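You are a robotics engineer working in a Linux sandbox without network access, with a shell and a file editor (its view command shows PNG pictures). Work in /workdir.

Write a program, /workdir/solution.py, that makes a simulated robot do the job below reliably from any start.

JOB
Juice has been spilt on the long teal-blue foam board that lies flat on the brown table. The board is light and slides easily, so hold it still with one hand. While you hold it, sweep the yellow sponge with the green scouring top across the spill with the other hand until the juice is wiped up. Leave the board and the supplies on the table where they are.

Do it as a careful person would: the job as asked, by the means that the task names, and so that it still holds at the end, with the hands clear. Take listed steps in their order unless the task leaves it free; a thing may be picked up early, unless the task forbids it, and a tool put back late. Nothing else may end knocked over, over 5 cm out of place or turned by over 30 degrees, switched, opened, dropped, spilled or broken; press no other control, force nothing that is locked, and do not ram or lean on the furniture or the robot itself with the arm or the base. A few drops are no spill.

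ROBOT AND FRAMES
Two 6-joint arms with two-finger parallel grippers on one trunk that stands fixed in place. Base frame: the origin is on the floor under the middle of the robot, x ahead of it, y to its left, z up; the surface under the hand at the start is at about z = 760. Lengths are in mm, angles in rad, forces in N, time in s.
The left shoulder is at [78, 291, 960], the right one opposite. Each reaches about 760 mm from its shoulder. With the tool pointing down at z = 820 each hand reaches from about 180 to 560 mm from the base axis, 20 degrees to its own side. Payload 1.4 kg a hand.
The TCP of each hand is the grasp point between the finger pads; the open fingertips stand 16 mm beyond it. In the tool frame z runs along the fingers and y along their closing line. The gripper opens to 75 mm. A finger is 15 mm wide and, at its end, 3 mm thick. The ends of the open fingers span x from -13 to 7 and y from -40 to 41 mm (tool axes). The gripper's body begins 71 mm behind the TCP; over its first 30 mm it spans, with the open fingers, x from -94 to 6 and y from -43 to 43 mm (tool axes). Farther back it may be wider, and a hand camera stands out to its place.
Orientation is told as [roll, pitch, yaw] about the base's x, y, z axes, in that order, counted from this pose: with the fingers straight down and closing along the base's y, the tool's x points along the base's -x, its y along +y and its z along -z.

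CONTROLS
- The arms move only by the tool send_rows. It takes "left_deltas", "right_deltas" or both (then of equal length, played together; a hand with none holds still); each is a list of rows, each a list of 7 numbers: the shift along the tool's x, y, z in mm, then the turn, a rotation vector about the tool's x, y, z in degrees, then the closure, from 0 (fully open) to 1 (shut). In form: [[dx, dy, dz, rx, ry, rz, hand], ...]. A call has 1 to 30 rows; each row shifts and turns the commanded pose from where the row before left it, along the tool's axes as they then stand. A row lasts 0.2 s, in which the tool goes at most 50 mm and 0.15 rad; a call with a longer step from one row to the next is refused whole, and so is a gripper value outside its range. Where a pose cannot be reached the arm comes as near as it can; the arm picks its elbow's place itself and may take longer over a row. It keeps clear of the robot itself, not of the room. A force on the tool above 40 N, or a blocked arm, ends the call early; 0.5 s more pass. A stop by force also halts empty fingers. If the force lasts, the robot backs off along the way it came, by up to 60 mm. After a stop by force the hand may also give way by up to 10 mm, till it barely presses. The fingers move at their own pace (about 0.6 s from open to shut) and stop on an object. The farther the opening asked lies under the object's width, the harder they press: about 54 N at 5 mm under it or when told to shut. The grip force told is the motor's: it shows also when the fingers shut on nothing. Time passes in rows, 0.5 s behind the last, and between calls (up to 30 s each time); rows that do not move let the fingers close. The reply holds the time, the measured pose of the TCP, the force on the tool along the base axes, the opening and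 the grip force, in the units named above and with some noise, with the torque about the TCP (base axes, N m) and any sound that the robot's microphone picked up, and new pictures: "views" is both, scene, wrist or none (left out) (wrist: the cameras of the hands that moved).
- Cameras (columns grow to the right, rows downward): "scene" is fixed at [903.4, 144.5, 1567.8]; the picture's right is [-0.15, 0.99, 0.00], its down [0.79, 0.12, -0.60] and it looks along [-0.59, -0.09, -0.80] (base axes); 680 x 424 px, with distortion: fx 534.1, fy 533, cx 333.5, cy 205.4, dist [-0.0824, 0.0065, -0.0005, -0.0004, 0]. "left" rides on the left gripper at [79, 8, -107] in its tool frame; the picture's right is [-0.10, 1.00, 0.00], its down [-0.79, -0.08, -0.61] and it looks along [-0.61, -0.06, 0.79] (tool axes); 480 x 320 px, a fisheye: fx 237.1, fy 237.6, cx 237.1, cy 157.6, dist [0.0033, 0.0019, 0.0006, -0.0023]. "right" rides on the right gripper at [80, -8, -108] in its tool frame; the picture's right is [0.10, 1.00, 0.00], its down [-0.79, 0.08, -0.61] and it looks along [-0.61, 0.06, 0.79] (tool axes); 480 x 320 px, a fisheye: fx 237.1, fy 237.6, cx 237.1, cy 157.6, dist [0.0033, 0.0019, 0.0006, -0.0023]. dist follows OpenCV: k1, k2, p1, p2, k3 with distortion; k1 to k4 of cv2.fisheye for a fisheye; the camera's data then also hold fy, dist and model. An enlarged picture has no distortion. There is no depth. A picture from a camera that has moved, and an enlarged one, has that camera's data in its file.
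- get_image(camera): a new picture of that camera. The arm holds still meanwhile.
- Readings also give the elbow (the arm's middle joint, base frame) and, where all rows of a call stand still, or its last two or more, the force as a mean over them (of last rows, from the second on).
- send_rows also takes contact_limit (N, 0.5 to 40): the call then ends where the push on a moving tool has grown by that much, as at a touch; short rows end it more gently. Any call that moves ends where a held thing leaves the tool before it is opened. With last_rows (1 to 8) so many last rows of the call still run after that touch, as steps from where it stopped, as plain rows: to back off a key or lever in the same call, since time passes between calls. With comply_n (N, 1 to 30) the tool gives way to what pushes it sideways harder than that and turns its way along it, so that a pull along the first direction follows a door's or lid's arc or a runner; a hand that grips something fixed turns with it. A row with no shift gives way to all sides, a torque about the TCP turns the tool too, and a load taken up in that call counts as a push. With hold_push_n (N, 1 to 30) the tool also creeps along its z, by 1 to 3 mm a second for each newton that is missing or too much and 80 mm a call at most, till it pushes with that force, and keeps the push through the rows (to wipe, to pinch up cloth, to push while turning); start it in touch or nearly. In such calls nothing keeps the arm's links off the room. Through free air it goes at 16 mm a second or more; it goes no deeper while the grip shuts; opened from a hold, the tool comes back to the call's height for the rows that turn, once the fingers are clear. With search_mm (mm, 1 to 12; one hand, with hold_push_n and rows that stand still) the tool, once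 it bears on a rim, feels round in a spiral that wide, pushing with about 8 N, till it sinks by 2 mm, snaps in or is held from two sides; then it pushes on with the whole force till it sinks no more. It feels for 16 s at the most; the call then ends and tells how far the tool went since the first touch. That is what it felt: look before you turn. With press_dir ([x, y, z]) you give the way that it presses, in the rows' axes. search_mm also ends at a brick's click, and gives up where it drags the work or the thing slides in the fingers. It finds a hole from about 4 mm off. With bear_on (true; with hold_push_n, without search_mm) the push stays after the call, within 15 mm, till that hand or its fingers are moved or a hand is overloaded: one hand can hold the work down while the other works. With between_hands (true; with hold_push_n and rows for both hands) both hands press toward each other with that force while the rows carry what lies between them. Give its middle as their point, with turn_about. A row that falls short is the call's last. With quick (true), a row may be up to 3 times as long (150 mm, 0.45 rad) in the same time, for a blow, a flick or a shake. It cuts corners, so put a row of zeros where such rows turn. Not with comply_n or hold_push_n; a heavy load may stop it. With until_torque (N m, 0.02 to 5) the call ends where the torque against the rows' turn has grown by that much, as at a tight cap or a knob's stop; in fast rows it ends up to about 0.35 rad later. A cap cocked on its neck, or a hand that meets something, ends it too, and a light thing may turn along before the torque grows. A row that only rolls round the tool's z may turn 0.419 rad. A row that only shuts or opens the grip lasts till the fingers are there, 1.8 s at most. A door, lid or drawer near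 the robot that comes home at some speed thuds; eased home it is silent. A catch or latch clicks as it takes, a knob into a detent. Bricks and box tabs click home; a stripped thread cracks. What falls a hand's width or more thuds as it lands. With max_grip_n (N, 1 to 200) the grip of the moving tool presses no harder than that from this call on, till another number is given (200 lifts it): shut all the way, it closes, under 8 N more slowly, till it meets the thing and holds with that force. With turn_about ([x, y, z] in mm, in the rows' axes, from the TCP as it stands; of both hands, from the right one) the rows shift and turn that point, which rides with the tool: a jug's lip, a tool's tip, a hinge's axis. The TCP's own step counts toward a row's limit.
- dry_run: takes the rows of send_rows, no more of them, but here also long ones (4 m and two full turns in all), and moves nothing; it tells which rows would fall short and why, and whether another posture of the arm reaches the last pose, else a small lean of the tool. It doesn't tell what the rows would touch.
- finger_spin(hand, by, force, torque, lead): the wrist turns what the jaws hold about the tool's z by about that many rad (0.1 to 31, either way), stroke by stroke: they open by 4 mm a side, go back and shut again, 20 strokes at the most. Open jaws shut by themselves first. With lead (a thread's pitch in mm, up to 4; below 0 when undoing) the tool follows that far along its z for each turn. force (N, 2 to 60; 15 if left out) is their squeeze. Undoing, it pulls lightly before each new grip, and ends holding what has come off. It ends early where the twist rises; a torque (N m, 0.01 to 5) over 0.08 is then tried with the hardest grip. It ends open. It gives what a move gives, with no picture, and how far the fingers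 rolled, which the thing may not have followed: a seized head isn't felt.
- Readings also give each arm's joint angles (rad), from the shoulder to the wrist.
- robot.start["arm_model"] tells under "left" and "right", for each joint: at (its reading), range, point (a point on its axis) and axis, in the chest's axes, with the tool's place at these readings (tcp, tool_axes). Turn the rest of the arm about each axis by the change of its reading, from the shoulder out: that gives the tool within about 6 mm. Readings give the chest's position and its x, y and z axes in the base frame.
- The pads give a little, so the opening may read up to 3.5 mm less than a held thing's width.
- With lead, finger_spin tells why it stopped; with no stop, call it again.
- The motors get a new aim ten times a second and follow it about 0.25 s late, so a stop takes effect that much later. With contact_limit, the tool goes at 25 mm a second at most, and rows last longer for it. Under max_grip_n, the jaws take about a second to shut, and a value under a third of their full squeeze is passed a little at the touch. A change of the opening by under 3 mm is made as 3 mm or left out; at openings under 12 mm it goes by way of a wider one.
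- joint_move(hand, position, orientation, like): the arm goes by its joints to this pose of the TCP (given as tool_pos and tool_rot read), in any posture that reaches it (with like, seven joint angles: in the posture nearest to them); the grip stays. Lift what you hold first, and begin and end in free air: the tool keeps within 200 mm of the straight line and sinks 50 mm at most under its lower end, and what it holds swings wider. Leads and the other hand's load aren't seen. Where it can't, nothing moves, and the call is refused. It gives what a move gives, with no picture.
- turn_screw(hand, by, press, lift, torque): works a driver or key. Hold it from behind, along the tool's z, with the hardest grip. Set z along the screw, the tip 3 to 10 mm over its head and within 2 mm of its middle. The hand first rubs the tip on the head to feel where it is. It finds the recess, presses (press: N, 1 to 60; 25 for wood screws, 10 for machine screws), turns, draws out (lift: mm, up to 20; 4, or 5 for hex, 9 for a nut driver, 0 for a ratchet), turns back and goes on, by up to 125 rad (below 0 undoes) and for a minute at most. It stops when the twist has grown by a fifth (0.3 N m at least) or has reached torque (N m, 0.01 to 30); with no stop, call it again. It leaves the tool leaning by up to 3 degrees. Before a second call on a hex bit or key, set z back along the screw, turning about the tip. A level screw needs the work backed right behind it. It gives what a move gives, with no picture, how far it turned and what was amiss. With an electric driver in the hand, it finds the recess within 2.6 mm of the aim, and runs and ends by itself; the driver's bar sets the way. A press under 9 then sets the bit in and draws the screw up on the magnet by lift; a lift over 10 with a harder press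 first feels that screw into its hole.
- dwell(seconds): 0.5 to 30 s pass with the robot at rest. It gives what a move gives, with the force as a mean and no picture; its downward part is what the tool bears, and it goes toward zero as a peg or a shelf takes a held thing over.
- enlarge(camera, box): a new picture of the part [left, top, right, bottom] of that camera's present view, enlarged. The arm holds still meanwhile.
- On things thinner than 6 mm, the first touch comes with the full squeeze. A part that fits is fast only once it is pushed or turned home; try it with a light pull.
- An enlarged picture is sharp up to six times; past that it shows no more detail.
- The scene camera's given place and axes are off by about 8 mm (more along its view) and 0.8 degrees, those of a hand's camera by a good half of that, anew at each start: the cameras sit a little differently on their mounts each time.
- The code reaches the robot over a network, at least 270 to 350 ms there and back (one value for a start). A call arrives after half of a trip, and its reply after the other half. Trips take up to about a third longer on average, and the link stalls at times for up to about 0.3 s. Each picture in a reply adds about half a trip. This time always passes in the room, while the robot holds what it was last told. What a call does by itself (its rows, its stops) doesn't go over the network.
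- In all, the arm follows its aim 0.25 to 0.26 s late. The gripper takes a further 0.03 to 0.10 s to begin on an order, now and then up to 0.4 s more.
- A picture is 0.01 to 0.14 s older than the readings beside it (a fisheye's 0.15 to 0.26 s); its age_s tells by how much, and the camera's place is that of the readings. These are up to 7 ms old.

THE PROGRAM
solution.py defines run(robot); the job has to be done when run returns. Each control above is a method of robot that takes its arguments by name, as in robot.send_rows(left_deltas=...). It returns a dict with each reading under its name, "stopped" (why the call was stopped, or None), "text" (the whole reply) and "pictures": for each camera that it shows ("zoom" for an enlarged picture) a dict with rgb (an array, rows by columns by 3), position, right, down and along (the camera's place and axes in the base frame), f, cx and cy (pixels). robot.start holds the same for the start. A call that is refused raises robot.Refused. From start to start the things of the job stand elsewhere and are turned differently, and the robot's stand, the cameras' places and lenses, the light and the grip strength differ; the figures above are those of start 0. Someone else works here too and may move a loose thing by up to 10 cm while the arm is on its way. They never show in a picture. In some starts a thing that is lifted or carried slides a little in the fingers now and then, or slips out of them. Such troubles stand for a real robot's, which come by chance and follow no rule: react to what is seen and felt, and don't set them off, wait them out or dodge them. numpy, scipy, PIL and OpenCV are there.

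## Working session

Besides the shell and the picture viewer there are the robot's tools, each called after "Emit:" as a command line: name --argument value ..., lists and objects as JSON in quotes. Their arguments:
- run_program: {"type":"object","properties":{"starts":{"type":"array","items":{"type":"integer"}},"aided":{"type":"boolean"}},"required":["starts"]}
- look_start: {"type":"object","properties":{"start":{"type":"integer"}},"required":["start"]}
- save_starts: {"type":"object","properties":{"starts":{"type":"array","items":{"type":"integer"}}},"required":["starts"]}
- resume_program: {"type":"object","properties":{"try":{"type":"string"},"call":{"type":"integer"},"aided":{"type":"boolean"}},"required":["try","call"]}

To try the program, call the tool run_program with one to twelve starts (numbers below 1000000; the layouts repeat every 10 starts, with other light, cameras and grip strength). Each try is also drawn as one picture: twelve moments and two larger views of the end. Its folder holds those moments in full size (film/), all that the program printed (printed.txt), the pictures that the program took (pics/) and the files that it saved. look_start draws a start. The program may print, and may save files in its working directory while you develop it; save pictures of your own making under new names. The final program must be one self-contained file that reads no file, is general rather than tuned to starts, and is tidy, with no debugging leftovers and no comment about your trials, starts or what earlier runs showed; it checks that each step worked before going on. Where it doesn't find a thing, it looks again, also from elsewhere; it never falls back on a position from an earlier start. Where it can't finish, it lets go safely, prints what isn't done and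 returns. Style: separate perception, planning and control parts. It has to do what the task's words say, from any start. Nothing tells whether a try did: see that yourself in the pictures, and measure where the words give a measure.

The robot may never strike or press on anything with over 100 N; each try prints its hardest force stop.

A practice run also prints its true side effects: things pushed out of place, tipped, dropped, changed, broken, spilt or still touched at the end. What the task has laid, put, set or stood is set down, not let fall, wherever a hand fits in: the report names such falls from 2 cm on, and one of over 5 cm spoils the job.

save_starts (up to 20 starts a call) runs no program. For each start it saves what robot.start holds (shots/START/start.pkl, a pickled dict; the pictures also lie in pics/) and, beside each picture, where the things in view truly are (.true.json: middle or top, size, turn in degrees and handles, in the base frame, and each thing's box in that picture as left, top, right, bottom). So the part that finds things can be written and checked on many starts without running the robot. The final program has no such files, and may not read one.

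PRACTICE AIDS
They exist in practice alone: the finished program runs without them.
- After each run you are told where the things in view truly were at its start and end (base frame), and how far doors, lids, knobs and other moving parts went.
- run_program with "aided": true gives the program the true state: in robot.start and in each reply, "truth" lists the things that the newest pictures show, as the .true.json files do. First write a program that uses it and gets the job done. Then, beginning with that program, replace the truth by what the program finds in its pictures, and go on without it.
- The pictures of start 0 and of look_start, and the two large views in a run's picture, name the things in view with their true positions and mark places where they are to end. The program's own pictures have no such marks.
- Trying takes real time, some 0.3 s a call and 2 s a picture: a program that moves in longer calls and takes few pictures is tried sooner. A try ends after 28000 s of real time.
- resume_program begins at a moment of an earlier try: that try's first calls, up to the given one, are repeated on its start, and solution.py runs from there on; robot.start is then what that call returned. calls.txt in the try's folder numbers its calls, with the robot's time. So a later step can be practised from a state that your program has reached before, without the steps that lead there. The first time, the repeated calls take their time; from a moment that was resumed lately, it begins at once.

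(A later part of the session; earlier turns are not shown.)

```bash
cd /workdir; sed -n 360,880p my/main.py
```

```text
        pixels = pixels[((pixels > 3) & (pixels < np.array(level.shape[::-1]) - 4)).all(axis=1)]
        at = pixels[:, 1], pixels[:, 0]
        slope = np.column_stack([g[at] for g in np.gradient(level)[::-1]])
        sharpness = (slope ** 2).sum(axis=1) + 1e-9
        exact = pixels + np.clip(slope * ((0.5 - level[at]) / sharpness)[:, None], -1.5, 1.5)
        exact = exact[sharpness > 0.1 ** 2]
        if len(exact) > 100:
            return view.rays(exact[::max(1, len(exact) // 120)])
    return None


def find_fingertips(view):
    """The pixels of the two open fingertips; None unless both stand out against the board."""
    expected = view.open_fingertips()
    tips = []
    for left, top in (expected - 22).astype(int):
        window = view.colours[top:top + 45, left:left + 45]
        teal = is_teal(window)
        if teal[:6].mean() < 0.95:
            return None
        fingers = blobs(window[..., 2] < 0.55 * np.median(window[teal][:, 2]), 40)
        if not fingers or not fingers[0][-1].any():
            return None
        down, across = np.nonzero(fingers[0])
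        tips.append([left + across[down <= down.min() + 2].mean(), top + down.min() - 0.5])
    return np.array(tips) if (np.ptp(tips - expected, axis=0) < [20, 6]).all() else None


def find_board(views):
    """Fit the board's rectangle to its edges in all views, and with it the cameras' calibrations."""
    edges = [(view, rays) for view in views if (rays := board_edges(view)) is not None]
    if not edges:
        return None
    cameras = list({id(view.calibration): view.calibration for view, _ in edges}.values())
    earlier = [camera.values for camera in cameras]
    bounds = np.cumsum([5] + [len(camera.spread) for camera in cameras])
    for view, _ in edges:
        if view.joints is not None and (pixels := find_fingertips(view)) is not None:
            view.calibration.fingertips = view, pixels
    tips = [camera.fingertips for camera in cameras if camera.fingertips]

    def apply(x):
        for camera, part in zip(cameras, np.split(x, bounds)[1:]):
            camera.values = part * camera.spread
        return Patch(x[:2] * 10, x[2], x[3:5] * 10)

    def edge_misses(board):
        cast = [view.cast(rays, BOARD_Z) for view, rays in edges]
        return np.concatenate([board.outside(places) / pixel for places, pixel in cast])

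    def cost(x, tolerance):
        board = apply(x)
        tip_misses = np.ravel([view.open_fingertips() - pixels for view, pixels in tips])
        return np.r_[damped(edge_misses(board), tolerance), tip_misses / 0.7, x[5:], (board.size - BOARD_SIZE) / 2.0]

    guess = Patch.around(np.vstack([view.cast(rays, BOARD_Z)[0] for view, rays in edges]))
    x = np.concatenate([guess.centre / 10, [guess.heading], guess.size / 10]
                       + [camera.values / camera.spread for camera in cameras])
    for tolerance in (12.0, 4.0, 1.2):
        x = least_squares(cost, x, args=(tolerance,), max_nfev=12, ftol=1e-3).x
    board = apply(x)
    if np.mean(np.abs(edge_misses(board)) < 2.0) < 0.55 or board.size.min() < 100:
        for camera, values in zip(cameras, earlier):
            camera.values = values
        return None
    board.heading %= 180.0
    for view, _ in edges:
        if view.joints is not None:
            balance_colours(view, board)
    return board


def board_grid(board, cell=2.0, rim=8.0):
    along, across = (np.arange(rim - half, half - rim, cell) for half in board.size / 2)
    return board.to_world(np.stack(np.meshgrid(along, across), axis=-1))


def balance_colours(view, board):
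    """Set the camera's gains so that the board shows in its own colour."""
    colours = view.plan_view(board_grid(board), BOARD_Z)
    teal = is_teal(colours)
    if teal.mean() > 0.1:
        seen = np.median(colours[teal], axis=0)
        view.calibration.gains *= BOARD_COLOUR * seen[1] / seen


def find_spill(views, board):
    """The rectangle, square to the board, that holds all juice seen on it; None if there is none."""
    grid = board_grid(board)
    wet = np.zeros(grid.shape[:2], bool)
    for view in views:
        colours = view.plan_view(grid, BOARD_Z)
        teal = is_teal(colours)
        weights = np.dstack([teal] * 3).astype(np.float32)
        bare = cv2.blur(colours * weights, (61, 61)) / (cv2.blur(weights, (61, 61)) + 1e-6)
        for blob in blobs(opened(is_juice(colours, bare), 2), 6):
            if teal[grown(blob, 13) & ~grown(blob, 5)].mean() > (0.4 if blob.sum() > 100 else 0.8):
                wet |= grown(blob, 3)
    if not wet.any():
        return None
    local = board.to_local(grid[wet])
    low, high = local.min(axis=0), local.max(axis=0)
    return Patch(board.to_world((low + high) / 2), board.heading, high - low)


def green_tops(colours):
    """Green blobs, each without the olive foam under it, which is darker and warmer than the scourer."""
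    red, _, blue = channels(colours)
    for blob in blobs(opened(is_green(colours), 3), 60):
        scourer = blob & (blue >= np.percentile(blue[blob], 80))
        warmth = np.median(red[scourer] / blue[scourer])
        yield from blobs(opened(blob & (red < 1.3 * warmth * blue + 2), 3), 60)[:1]


def fit_scourer(view, rays, guess):
    """The green layer whose silhouette suits these sight lines best, its slant, and each line's miss in pixels."""
    origin, axes = view.camera()

    def misses(x):
        turn = Rotation.from_euler("ZYX", x[3:], degrees=True).as_matrix()
        eye, lines = (origin - x[:3]) @ turn, rays @ axes.T @ turn
        steepness = np.maximum(-lines[:, 2], 0.02)
        reach = (eye[2] + np.linspace(0.0, SCOURER_THICKNESS, 4)[:, None]) / steepness
        beyond = np.abs(eye[:2] + lines[:, :2] * reach[..., None]) - SPONGE_SIZE / 2 + SPONGE_CORNER
        outside = np.linalg.norm(np.maximum(beyond, 0), axis=-1) + np.minimum(beyond.max(axis=-1), 0) - SPONGE_CORNER
        return (outside * view.focal[0] * np.sqrt(steepness) / reach).min(axis=0)

    def cost(x, tolerance):
        return np.r_[damped(misses(x), tolerance), (x[2] - guess.top) / 4.0, x[4:] / 2.0]

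    x = np.r_[guess.centre, guess.top, guess.heading, 0.0, 0.0]
    for tolerance in (6.0, 1.5):
        x = least_squares(cost, x, args=(tolerance,), max_nfev=25).x
    return Sponge(x[:2], half_turn(x[3]), SPONGE_SIZE, x[2]), np.hypot(*x[4:]), misses(x)


def find_sponge(view, board, expected=None):
    """The green top, next to yellow, that is most like the sponge's, and whether its place is sure and it lies flat.

    A place is sure when the whole top shows, or when a good part of its edge shows where it is expected.
    """
    yellow = opened(is_yellow(view.colours), 2)
    found = []
    for blob in green_tops(view.colours):
        pixels = outline(blob)
        rays = view.rays(pixels[::max(1, len(pixels) // 100)])
        places, _ = view.cast(rays, TABLE_Z + SPONGE_HEIGHT)
        rough = Patch.around(places)
        if not (grown(blob, 11) & yellow).any() or not within_reach(rough.centre):
            continue
        guesses = [Sponge(rough.centre, rough.heading, SPONGE_SIZE, surface_z(board, rough.centre) + SPONGE_HEIGHT)]
        if expected is not None and expected.outside(rough.centre) < 30:
            guesses.append(replace(expected, top=guesses[0].top))
        for guess in guesses:
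            sponge, slant, misses = fit_scourer(view, rays, guess)
            share = np.mean(np.abs(misses) < 3.0)
            filled = cv2.contourArea(view.cast(rays, sponge.top)[0].astype(np.float32)) / SPONGE_SIZE.prod()
            if 0.15 < filled < 1.8:
                flat = slant < 10 and abs(sponge.top - guess.top) < 15
                whole = flat and share > 0.8 and filled > 0.85
                confirmed = (flat and share > 0.45 and np.mean(misses > 6.0) < 0.1
                             and expected is not None and sponge.matches(expected, 10, 10))
                found.append((2 * whole + confirmed + share * min(filled, 1.0), sponge, whole or confirmed))
    return max(found, key=lambda item: item[0])[1:] if found else (None, False)


class Ground:
    """A map of the distance from each place on the table to the nearest thing that stands on it."""

    CELL = 4.0
    MARGIN = 7.0  # things are larger than their outline in the map
    CORNER = np.array([60.0, -700.0])
    TRUNK = Patch(np.zeros(2), 0.0, np.array([330.0, 320.0]))

    def __init__(self, view, earlier_views, board, hold):
        steps = np.meshgrid(np.arange(210), np.arange(350), indexing="ij")
        grid = self.CORNER + self.CELL * np.stack(steps, axis=-1)
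        near_edge = board.centre[0] - board.size[1] / 2
        free = (board.outside(grid) < 12) | (grid[..., 0] < near_edge + 20) | self.bare_table(view, grid)
        for earlier in earlier_views:
            free |= ~grown(~self.bare_table(earlier, grid), 7)
        taken = (self.TRUNK.outside(grid) < 0) | (np.linalg.norm(grid - hold[:2], axis=-1) < 75)
        for blob in blobs(opened(~free, 5), 150):
            taken |= blob
        self.distance = self.CELL * (cv2.distanceTransform((~taken).astype(np.uint8), cv2.DIST_L2, 5)
                                     - cv2.distanceTransform(taken.astype(np.uint8), cv2.DIST_L2, 5)) - self.MARGIN

    @staticmethod
    def bare_table(view, grid):
        """Where the view shows the table, or just the sponge on it."""
        colours = view.plan_view(grid, TABLE_Z)
        green = opened(is_green(colours), 3)
        bare = opened(is_table(colours), 3) | grown(green, 3) | (is_yellow(colours) & grown(green, 21))
        return ~opened(~bare, 3)

    def room_at(self, places):
        cells = np.round((places[..., :2] - self.CORNER) / self.CELL).astype(int)
        cells = np.clip(cells, 0, np.array(self.distance.shape) - 1)
        return self.distance[cells[..., 0], cells[..., 1]]


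# ----------------------------------------------------------------------------- planning

GRIP_DEPTH = 21.5      # of the fingertips under the sponge's top
ROLL_DEPTH = 0.3       # more for each of the first nine degrees of roll, which lifts one of the fingers
LEAST_ROOM = -20.0     # the map overstates things, but an overlap deeper than this would be a knock
HOVER = 38.0           # of the fingertips over the sponge's top, before and after the grip
CARRY_LIFT = 20.0      # low, so that a sponge that slips out has no fall to speak of
PRESS_DEPTH = 22.0     # the soft arm turns this into a push of a few newtons
STROKE_COUNT = 6
OVERRUN = 50.0         # of a stroke past the spill; the dragging hand trails by about half of it

# Balls that enclose the open hand and its camera: x, y, z in the tool's axes, and radius.
HAND_BALLS = np.array(
    [[x, side * y, z, radius] for side in (-1, 1) for x, y, z, radius in
     [(-3, 39, 8, 9), (-8, 44, -20, 13), (-8, 53, -58, 16), (-45, 54, -72, 16), (-78, 54, -72, 16), (88, 8, -118, 20)]]
    + [[-44, 0, -95, 50], [-44, 0, -130, 42]], float)


@dataclass
class Grip:
    """How the hand stands to the sponge."""
    flip: float            # from which end it comes: 0 or 180 degrees
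    tilt: float
    behind: float          # the sponge's middle
    roll: float = 0.0
    skew: float = 0.0      # of its heading; the closing fingers turn the sponge by as much
    upright: bool = False  # whether it comes in from above, not along the fingers
    depth: float = GRIP_DEPTH

    def pose(self, sponge, height=-np.inf):
        """The grip itself, or the pose on the way into it with the lower fingertip this high over the sponge's top."""
        heading = (sponge.heading + self.flip + 180.0) % 360.0 - 180.0
        pose = make_pose(sponge.centre - self.behind * direction(heading), sponge.top, heading + self.skew, self.tilt)
        pose += [0, 0, tip_drop(pose) - self.depth - ROLL_DEPTH * min(abs(self.roll), 9.0), 0, 0, self.roll]
        return drawn_back(pose, sponge.top + height, self.upright)

    @property
    def awkwardness(self):
        """A cost that keeps skew and much roll for places that leave no other way."""
        return 0.1 * self.roll ** 2 + 30.0 * (abs(self.roll) > 9) + 3.0 * abs(self.skew) + 5.0 * self.upright


@dataclass
class Plan:
    """One trip of the sponge: how it is taken, the hand's heading while it wipes, how it is left."""
    take: Grip
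    wipe_heading: float
    leave: Grip


def clearances(kinematics, ground, poses):
    """For each pose and each part of hand and wrist, its room to the things on the table; -inf if out of reach."""
    joints, reached = kinematics.inverse(poses)
    tcp, axes, points, _ = kinematics.forward(joints)
    balls = tcp[:, None] + HAND_BALLS[:, :3] @ axes.transpose(0, 2, 1)
    wrist = points[:, [kinematics.WRIST_PITCH, kinematics.WRIST_YAW]]
    room = np.hstack([ground.room_at(balls) - HAND_BALLS[:, 3], ground.room_at(wrist) - 45])
    behind_tips = HAND_BALLS[:, 2] < -30
    high_enough = (balls[..., 2] - HAND_BALLS[:, 3])[:, behind_tips].min(axis=1) > BOARD_Z + 18
    return np.where((reached & high_enough)[:, None], room, -np.inf)


def cramp(room, ample):
    """For each row of parts, a cost that grows steeply as their room shrinks below what is ample."""
    return (np.maximum(0.0, ample - room) ** 2).sum(axis=-1)


def route(kinematics, ground, start, goal):
    """Poses that lead round the things on the table: a search over places and the share of the turn made."""
    pitch, margin = 25.0, 6
    change = goal - start
    target = np.r_[np.round(change[:2] / pitch), max(3, np.linalg.norm(change[2:] * [0.4, 1, 1, 1]) // 12)]
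    across = [np.arange(min(0, steps) - margin, max(0, steps) + margin + 1) for steps in target[:2]]
    nodes = np.stack(np.meshgrid(*across, np.arange(target[2] + 1)), axis=-1).reshape(-1, 3)
    poses = start + np.outer(nodes[:, 2] / target[2], change - np.r_[pitch * target[:2], np.zeros(4)])
    poses[:, :2] += pitch * nodes[:, :2]
    room = np.column_stack([clearances(kinematics, ground, poses), ground.room_at(poses) - SPONGE_SIZE[0] / 2])
    risk = 1.0 + np.minimum(cramp(room, 40.0) / 100, 1000.0)
    a, b = cKDTree(nodes).query_pairs(1.8, output_type="ndarray").T
    costs = np.linalg.norm((poses[a] - poses[b]) * [1, 1, 1, 2, 2, 2], axis=1) * (risk[a] + risk[b]) + 1.0
    first, last = (np.flatnonzero((nodes == node).all(axis=1))[0] for node in (0, target))
    _, onward = dijkstra(coo_matrix((costs, (a, b)), shape=(len(nodes),) * 2), False, last, True)
    way = [first]
    while way[-1] != last:
        way.append(onward[way[-1]])
    way = poses[way]
    return [*(way[:-2] + 2 * way[1:-1] + way[2:]) / 4, goal]


def best_grip(kinematics, ground, sponge, grip):
    """This grip with the roll, skew and way in that give it room without being too awkward, and its merit."""
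    heading = grip.pose(sponge)[3]
    if abs(heading) > 150:
        return grip, -np.inf
    grips = [replace(grip, roll=roll, skew=skew, upright=upright)
             for roll, skew, upright in product((0, -5, 5, -9, 9, -13, 13), (0, -6, 6, -11, 11), (False, True))]
    poses = np.array([grip.pose(sponge, height) for grip in grips for height in (-np.inf, HOVER)])
    room = clearances(kinematics, ground, poses).reshape(len(grips), 2, -1).min(axis=1)
    merit = -cramp(room, 24.0) / 20 - [grip.awkwardness for grip in grips] - 0.02 * abs(heading)
    merit[room.min(axis=1) < LEAST_ROOM] = -np.inf
    return grips[merit.argmax()], merit.max()


def stroke_places(spill, board, side):
    """Where the sponge's middle goes: from beside the spill to and fro along the board, lane by lane."""
    lanes = max(2, int(np.ceil(spill.size[1] / 35)))
    offsets = np.resize(((np.arange(lanes) + 0.5) / lanes - 0.5) * spill.size[1], max(STROKE_COUNT // 2, lanes))
    reach = side * (spill.size[0] / 2 + OVERRUN)
    local = np.array([[end, offset] for offset in offsets for end in (reach, -reach, reach)])
    inner = board.size / 2 - 35
    return board.to_world(np.clip(board.to_local(spill.centre) + local, -inner, inner))


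def stroke_poses(places, z, heading, grip):
    """The aims for the strokes; pressed down, the soft wrist pitches up and the fingers creep forward."""
    return [make_pose(place - (grip.behind + 10) * direction(heading), z, heading, grip.tilt - 4) for place in places]


def best_wipe_heading(kinematics, ground, places, grip):
    """The heading, as near to the arm's own as it can be, that reaches all strokes; and its merit."""
    along_arm = heading_of(places.mean(axis=0) - kinematics.points[0, :2])
    swings = np.array([0.0, -12.0, 12.0, -25.0, 25.0, -40.0, 40.0])
    poses = np.vstack([stroke_poses(places, BOARD_Z + 25, along_arm + swing, grip) for swing in swings])
    room = clearances(kinematics, ground, poses).reshape(len(swings), len(places), -1).min(axis=1)
    merit = -cramp(room, 24.0) / 20 - 0.1 * np.abs(swings)
    return along_arm + swings[merit.argmax()], merit.max()


def plan_trip(kinematics, ground, sponge, home, places):
    """The sponge keeps its place in the fingers, so one grip has to suit taking, wiping and leaving."""
    best, best_merit = None, -np.inf
    for flip, tilt, off_centre in product((0.0, 180.0), (0, 10, 18, 24, 30, 34, 38, 42), (0.0, 12.0)):
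        grip = Grip(flip, tilt, 0.25 * tilt + off_centre)
        heading, merit = (0.0, 0.0) if places is None else best_wipe_heading(kinematics, ground, places, grip)
        merit -= 0.15 * abs(tilt - 28) + 0.3 * off_centre
        if merit <= best_merit:
            continue
        take, take_merit = best_grip(kinematics, ground, sponge, grip)
        leave, leave_merit = (take, take_merit) if home is None else best_grip(kinematics, ground, home, grip)
        merit += min(take_merit, leave_merit)
        if merit > best_merit:
            best, best_merit = Plan(take, heading, leave), merit
    return best


def hold_pose(board, spill, side):
    """Both fingertips on the board's middle line, clear of the strokes, on the holding hand's side."""
    along = board.to_local(spill.centre)[0] + side * (spill.size[0] / 2 + OVERRUN + 195)
    place = board.to_world([np.clip(along, 80 - board.size[0] / 2, board.size[0] / 2 - 80), 0.0])
    pose = make_pose(place, 0.0, 0.0, 0.0)
    return raised(pose, BOARD_Z + tip_drop(pose))


def board_look_pose(kinematics, place, behind, tilt):
    """A steep, close view of this place on the board, with the hand so far behind it."""
    heading = heading_of(place - kinematics.points[0, :2])
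    return make_pose(place - behind * direction(heading), BOARD_Z + 140, heading, tilt)


def table_look_pose(kinematics, ground, place):
    """A view from above with this place clear of the fingers, as high and wide as the arm has room for."""
    along_arm = heading_of(place - kinematics.points[0, :2])
    poses, costs = [], []
    for height, tilt, swing in product((255, 205, 155), (25, 12, 0), (0, -20, 20)):
        heading = along_arm + swing
        behind = (height + 50) * np.tan(np.radians(tilt + 19)) - 80 - 1.6 * tilt
        poses.append(make_pose(place - behind * direction(heading), TABLE_Z + height, heading, tilt))
        costs.append(0.1 * abs(heading) - 0.1 * height - 0.2 * tilt)
    return poses[np.argmin(cramp(clearances(kinematics, ground, np.array(poses)), 30.0) / 30 + costs)]


# ------------------------------------------------------------------------------ control

class Arm:
    """Turns poses into rows, allowing for the arm's calibration and its joints' friction."""

    FRICTION = np.array([0.004, 0.013, 0.009, 0.005, 0.004, 0.004])  # rad that each joint trails by

    def __init__(self, name, start):
        self.name = name
        self.side = 1.0 if name == "left" else -1.0
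        self.kinematics = Kinematics(start["arm_model"][name], np.array(start["chest position"]))
        self.calibration = Calibration(self.kinematics)
        self.closure = OPEN
        self.lead = np.zeros(6)
        self.read(start)
        self.anchor()

    def read(self, reply):
        self.joints = np.array(reply[f"{self.name}_joint angles"])[self.kinematics.moving]
        self.gap = reply[f"{self.name}_finger_gap"]
        self.pressing = bool(reply.get(f"{self.name}_still pressing with"))

    def measured(self):
        tcp, axes, _, _ = self.kinematics.forward(self.joints + self.calibration.joint_offsets)
        heading, roll, pitch = Rotation.from_matrix(axes[0] @ FINGERS_DOWN).as_euler("ZXY", degrees=True)
        return np.r_[tcp[0], heading, -pitch, roll]

    def anchor(self):
        """Reckon the next move from where the arm has really come to rest."""
        self.pose, self.aim = self.measured(), self.joints
        tcp, axes, _, _ = self.kinematics.forward(self.joints + self.lead)
        self.command = tcp[0], axes[0]

    def rows_through(self, poses, step=36.0):
        """Rows that take the tool through the poses, at most step mm in each."""
        path = []
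        for pose in poses:
            path.extend(interpolate(self.pose, pose, step))
            self.pose = pose
        commands = []
        for aim in self.kinematics.inverse(np.array(path))[0] - self.calibration.joint_offsets:
            self.lead = np.clip(self.lead + 2 * (aim - self.aim), -self.FRICTION, self.FRICTION)
            self.aim = aim
            commands.append(aim + self.lead)
        rows = []
        for tcp, axes in zip(*self.kinematics.forward(commands)[:2]):
            shift = self.command[1].T @ (tcp - self.command[0])
            turn = Rotation.from_matrix(self.command[1].T @ axes).as_rotvec(degrees=True)
            parts = int(np.ceil(max(1.0, np.linalg.norm(shift) / 48, np.linalg.norm(turn) / 8.4)))
            for _ in range(parts):
                rows.append([*(shift / parts).tolist(), *(turn / parts).tolist(), self.closure])
                shift = turn_matrix(np.radians(turn / parts)).T @ shift
            self.command = tcp, axes
        return rows

    def rows_at_ease(self):
        """Rows that bring the command back to where the tool is, so that nothing pulls at it."""
        self.pose, self.aim, self.lead = self.measured(), self.joints, np.zeros(6)
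        return self.rows_through([self.pose])

    def rows_up_to(self, z):
        """Rows that lift the tool straight up to this height, if it is lower."""
        return self.rows_through([raised(self.pose, z - self.pose[2])], 15) if self.pose[2] < z else []

    def rows_still(self, count, closure=None):
        if closure is not None:
            self.closure = closure
        return [[0.0] * 6 + [self.closure] for _ in range(count)]


class Body:
    """Both arms and the cameras, behind the robot's calls."""

    MAX_ROWS = 30

    def __init__(self, robot):
        self.robot = robot
        self.arms = {name: Arm(name, robot.start) for name in ("left", "right")}
        self.scene = Calibration()

    def views_in(self, reply):
        return {name: View(picture, self.arms[name].calibration, self.arms[name].joints)
                if name in self.arms else View(picture, self.scene)
                for name, picture in reply["pictures"].items()}

    def picture(self, camera):
        return self.views_in(self.robot.get_image(camera=camera))[camera]

    def send(self, **call):
        """One call; returns its views and what kept it from running to its end, if anything."""
        try:
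            reply = self.robot.send_rows(**call)
        except self.robot.Refused as refusal:
            return {}, f"a move was refused: {refusal}"
        for arm in self.arms.values():
            arm.read(reply)
        return self.views_in(reply), reply["stopped"] or ("out of reach" in reply["text"] and "a move fell short")

    def play(self, moves, views=None, **options):
        """Play each arm's rows together and return the views taken at the end."""
        length = max(map(len, moves.values())) + (2 if views else 0)
        moves = {arm: rows + arm.rows_still(length - len(rows)) for arm, rows in moves.items()}
        seen = {}
        for first in range(0, length, self.MAX_ROWS):
            call = {f"{arm.name}_deltas": rows[first:first + self.MAX_ROWS] for arm, rows in moves.items()}
            if views and first + self.MAX_ROWS >= length:
                call["views"] = views
            seen, trouble = self.send(**call, **options)
            if trouble:
                for arm in moves:
                    arm.anchor()
                raise Mishap(trouble)
        if any(np.linalg.norm((arm.measured() - arm.pose)[:3]) > 70 for arm in moves):
            raise Mishap("a hand did not get where it was sent")
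        return seen

    def attempt(self, moves):
        """Play rows that get a hand clear; a stop is told but ends nothing else."""
        try:
            self.play(moves)
        except Mishap as mishap:
            print(f"While getting clear: {mishap}")


class Job:
    """The steps of the job, each checked before the next."""

    HOLD_FORCE = 15.0
    GRIP_FORCE = 14.0
    FULL_GRIP = 30.0  # the least opening at that force when the fingers reach well down the sponge's sides
    ATTEMPTS = 10
    # The way into the grip: the fingertips' height over the sponge's top, and how well they must be centred there.
    STAGES = ((HOVER, 8.0), (6.0, 1.6), (-10.0, 3.5))
    # Views of these places, ahead and to the wiping hand's side, cover the table within its reach.
    SEARCH = ((520.0, 120.0), (480.0, 260.0), (400.0, 0.0), (560.0, -30.0))

    def __init__(self, robot):
        self.body = Body(robot)
        self.wiper, self.holder = self.body.arms["right"], self.body.arms["left"]
        self.survey_views = list(self.body.views_in(robot.start).values())
        self.table_views = list(self.survey_views)  # all views that tell where the table is bare
        self.board = self.hold = self.ground = self.plan = None
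        self.spill = None         # the juice that is still to be wiped
        self.spot = None          # where the juice was last seen
        self.sponge = None        # where the sponge was last seen or held
        self.home = None          # where the sponge was first taken from
        self.sponge_out = False
        self.grip_height = 0.0    # of the TCP over the held sponge's bottom
```

```bash
cd /workdir; export OMP_NUM_THREADS=1; timeout 500 python3 my/fake.py 0 1 2>&1 | tail -20
```

```text
    look [ 430.  -86. 1015.    2.   25.    0.]
    Plan(take=Grip(flip=0.0, tilt=42, behind=22.5, roll=9, skew=0, upright=False, depth=21.5), wipe_heading=np.float64(35.64243809922495), leave=Grip(flip=0.0, tilt=42, behind=22.5, roll=9, skew=0, upright=False, depth=21.5))
The juice is wiped up and the sponge is back in its place.
0 t65 calls20 pics15 passes4/6.0 back1/0 clear(21, 'obst0 ball10 right call17') arms99 trunk(1, 'r', 14, 16) ['grip [-29.  -2.] -0 z28', 'release -3']
    look [ 339. -213. 1015.  -14.   25.    0.]
    Plan(take=Grip(flip=0.0, tilt=42, behind=10.5, roll=-9, skew=0, upright=False, depth=21.5), wipe_heading=np.float64(46.576413441248874), leave=Grip(flip=0.0, tilt=42, behind=10.5, roll=-9, skew=0, upright=False, depth=21.5))
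The juice is wiped up and the sponge is back in its place.
1 t70 calls20 pics15 passes6/6.0 back3/1 clear(26, 'obst4 ball2 right call16') arms84 trunk(-5, 'r', 14, 16) ['grip [-17.   1.] 0 z30', 'release -3']
```

```bash
cd /workdir; cp my/main.py my/main_v11.py; cp my/main.py solution.py; python3 -m py_compile solution.py && echo ok
```

```text
ok
```

Emit:
run_program --starts '[530,538,629]'

```text
start 530: the program ran to its end; ended at 70 s after 20 calls; force stops 0; side effects: none; picture: runs/030_start530/film.png
truly, at the start (base frame, mm): teal foam board middle [371.0, 86.0, 762.0], turned 83.0 degrees; sponge middle [607.0, -74.0, 776.0]; tall brown box middle [540.0, -470.0, 887.0], turned 80.0 degrees; masking tape roll middle [530.0, -475.0, 1039.0], turned 90.0 degrees; dish soap bottle middle [615.0, 35.0, 889.0], turned 68.0 degrees; paper plate pack middle [350.0, -545.0, 895.0], turned 90.0 degrees; dish soap bottle middle [625.0, 255.0, 889.0], turned 62.0 degrees; dish soap bottle middle [650.0, 155.0, 889.0], turned 70.0 degrees; pencil box middle [732.0, -242.0, 830.0], turned 87.0 degrees; chalk box middle [618.0, 459.0, 950.0], turned 70.0 degrees
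truly, at the end (base frame, mm): teal foam board middle [372.0, 86.0, 762.0], turned 83.0 degrees; sponge middle [603.0, -77.0, 776.0]; dish soap bottle middle [625.0, 255.0, 889.0], turned 62.0 degrees; dish soap bottle middle [615.0, 35.0, 889.0], turned 68.0 degrees; dish soap bottle middle [650.0, 155.0, 889.0], turned 70.0 degrees; chalk box middle [618.0, 459.0, 950.0], turned 70.0 degrees; dish soap bottle middle [695.0, 325.0, 889.0], turned 65.0 degrees; chalk box middle [625.0, 485.0, 999.0], turned 74.0 degrees; tissue case middle [635.0, 505.0, 842.0], turned 70.0 degrees; staple box middle [625.0, 490.0, 1045.0], turned 74.0 degrees; chalk box middle [652.0, 551.0, 950.0], turned 70.0 degrees; crayon multipack middle [760.0, -5.0, 817.0], turned 84.0 degrees; pencil box middle [732.0, -242.0, 830.0], turned 87.0 degrees; tall brown box middle [540.0, -470.0, 887.0], turned 80.0 degrees
The juice is wiped up and the sponge is back in its place.

start 538: the program ran to its end; ended at 68 s after 20 calls; force stops 0; side effects: none; picture: runs/030_start538/film.png
truly, at the start (base frame, mm): teal foam board middle [370.0, 150.0, 762.0], turned 90.0 degrees; sponge middle [568.0, -98.0, 776.0]; dish soap bottle middle [615.0, 85.0, 889.0], turned 68.0 degrees; dish soap bottle middle [625.0, 305.0, 889.0], turned 62.0 degrees; dish soap bottle middle [650.0, 205.0, 889.0], turned 70.0 degrees; tall brown box middle [540.0, -420.0, 887.0], turned 80.0 degrees; paper plate pack middle [350.0, -495.0, 895.0], turned 90.0 degrees; masking tape roll middle [530.0, -425.0, 1039.0], turned 90.0 degrees; dish soap bottle middle [695.0, 375.0, 889.0], turned 65.0 degrees; chalk box middle [618.0, 509.0, 950.0], turned 70.0 degrees; chalk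 box middle [625.0, 535.0, 999.0], turned 74.0 degrees; pencil box middle [732.0, -192.0, 830.0], turned 87.0 degrees; staple box middle [625.0, 540.0, 1045.0], turned 74.0 degrees
truly, at the end (base frame, mm): teal foam board middle [371.0, 151.0, 762.0], turned 90.0 degrees; sponge middle [564.0, -104.0, 776.0]; dish soap bottle middle [615.0, 85.0, 889.0], turned 68.0 degrees; dish soap bottle middle [625.0, 305.0, 889.0], turned 62.0 degrees; dish soap bottle middle [650.0, 205.0, 889.0], turned 70.0 degrees; chalk box middle [618.0, 509.0, 950.0], turned 70.0 degrees; dish soap bottle middle [695.0, 375.0, 889.0], turned 65.0 degrees; chalk box middle [625.0, 535.0, 999.0], turned 74.0 degrees; tissue case middle [635.0, 555.0, 842.0], turned 70.0 degrees; staple box middle [625.0, 540.0, 1045.0], turned 74.0 degrees; crayon multipack middle [760.0, 45.0, 817.0], turned 84.0 degrees; chalk box middle [652.0, 601.0, 950.0], turned 70.0 degrees; pencil box middle [732.0, -192.0, 830.0], turned 87.0 degrees
The juice is wiped up and the sponge is back in its place.

start 629: the program ran to its end; ended at 73 s after 21 calls; force stops 0; side effects: none; picture: runs/030_start629/film.png
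truly, at the start (base frame, mm): teal foam board middle [420.0, 100.0, 762.0], turned 90.0 degrees; sponge middle [650.0, -76.0, 776.0]; dish soap bottle middle [665.0, 35.0, 889.0], turned 68.0 degrees; dish soap bottle middle [675.0, 255.0, 889.0], turned 62.0 degrees; dish soap bottle middle [700.0, 155.0, 889.0], turned 70.0 degrees; paper plate pack middle [400.0, -545.0, 895.0], turned 90.0 degrees; masking tape roll middle [580.0, -475.0, 1039.0], turned 90.0 degrees; tall brown box middle [590.0, -470.0, 887.0], turned 80.0 degrees
truly, at the end (base frame, mm): teal foam board middle [422.0, 101.0, 762.0], turned 90.0 degrees; sponge middle [654.0, -77.0, 776.0]; dish soap bottle middle [675.0, 255.0, 889.0], turned 62.0 degrees; dish soap bottle middle [665.0, 35.0, 889.0], turned 68.0 degrees; dish soap bottle middle [700.0, 155.0, 889.0], turned 70.0 degrees; chalk box middle [668.0, 459.0, 950.0], turned 70.0 degrees; dish soap bottle middle [745.0, 325.0, 889.0], turned 65.0 degrees; chalk box middle [675.0, 485.0, 999.0], turned 74.0 degrees; tissue case middle [685.0, 505.0, 842.0], turned 70.0 degrees; staple box middle [675.0, 490.0, 1045.0], turned 74.0 degrees; chalk box middle [702.0, 551.0, 950.0], turned 70.0 degrees; crayon multipack middle [810.0, -5.0, 817.0], turned 84.0 degrees; pencil box middle [782.0, -242.0, 830.0], turned 87.0 degrees
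The juice is wiped up and the sponge is back in its place.
```

```bash
cd /workdir; export OMP_NUM_THREADS=1; cat my/ends.py; python3 my/ends.py 030
```

```text
import sys,glob,cv2,numpy as np
run=sys.argv[1]
tiles=[]
for d in sorted(glob.glob(f'/workdir/runs/{run}_start*')):
    p=sorted(glob.glob(d+'/pics/*_right.png'))
    a=cv2.imread(p[1]); b=cv2.imread(p[-1])
    t=np.hstack([a[:200,90:390],b[:200,90:390]]); cv2.putText(t,d[-3:],(4,18),0,.6,(255,255,255),2); tiles.append(t)
while len(tiles)%3: tiles.append(np.zeros_like(tiles[0]))
cv2.imwrite('/workdir/my/b.png',np.vstack([np.hstack(tiles[i:i+3]) for i in range(0,len(tiles),3)]))
```

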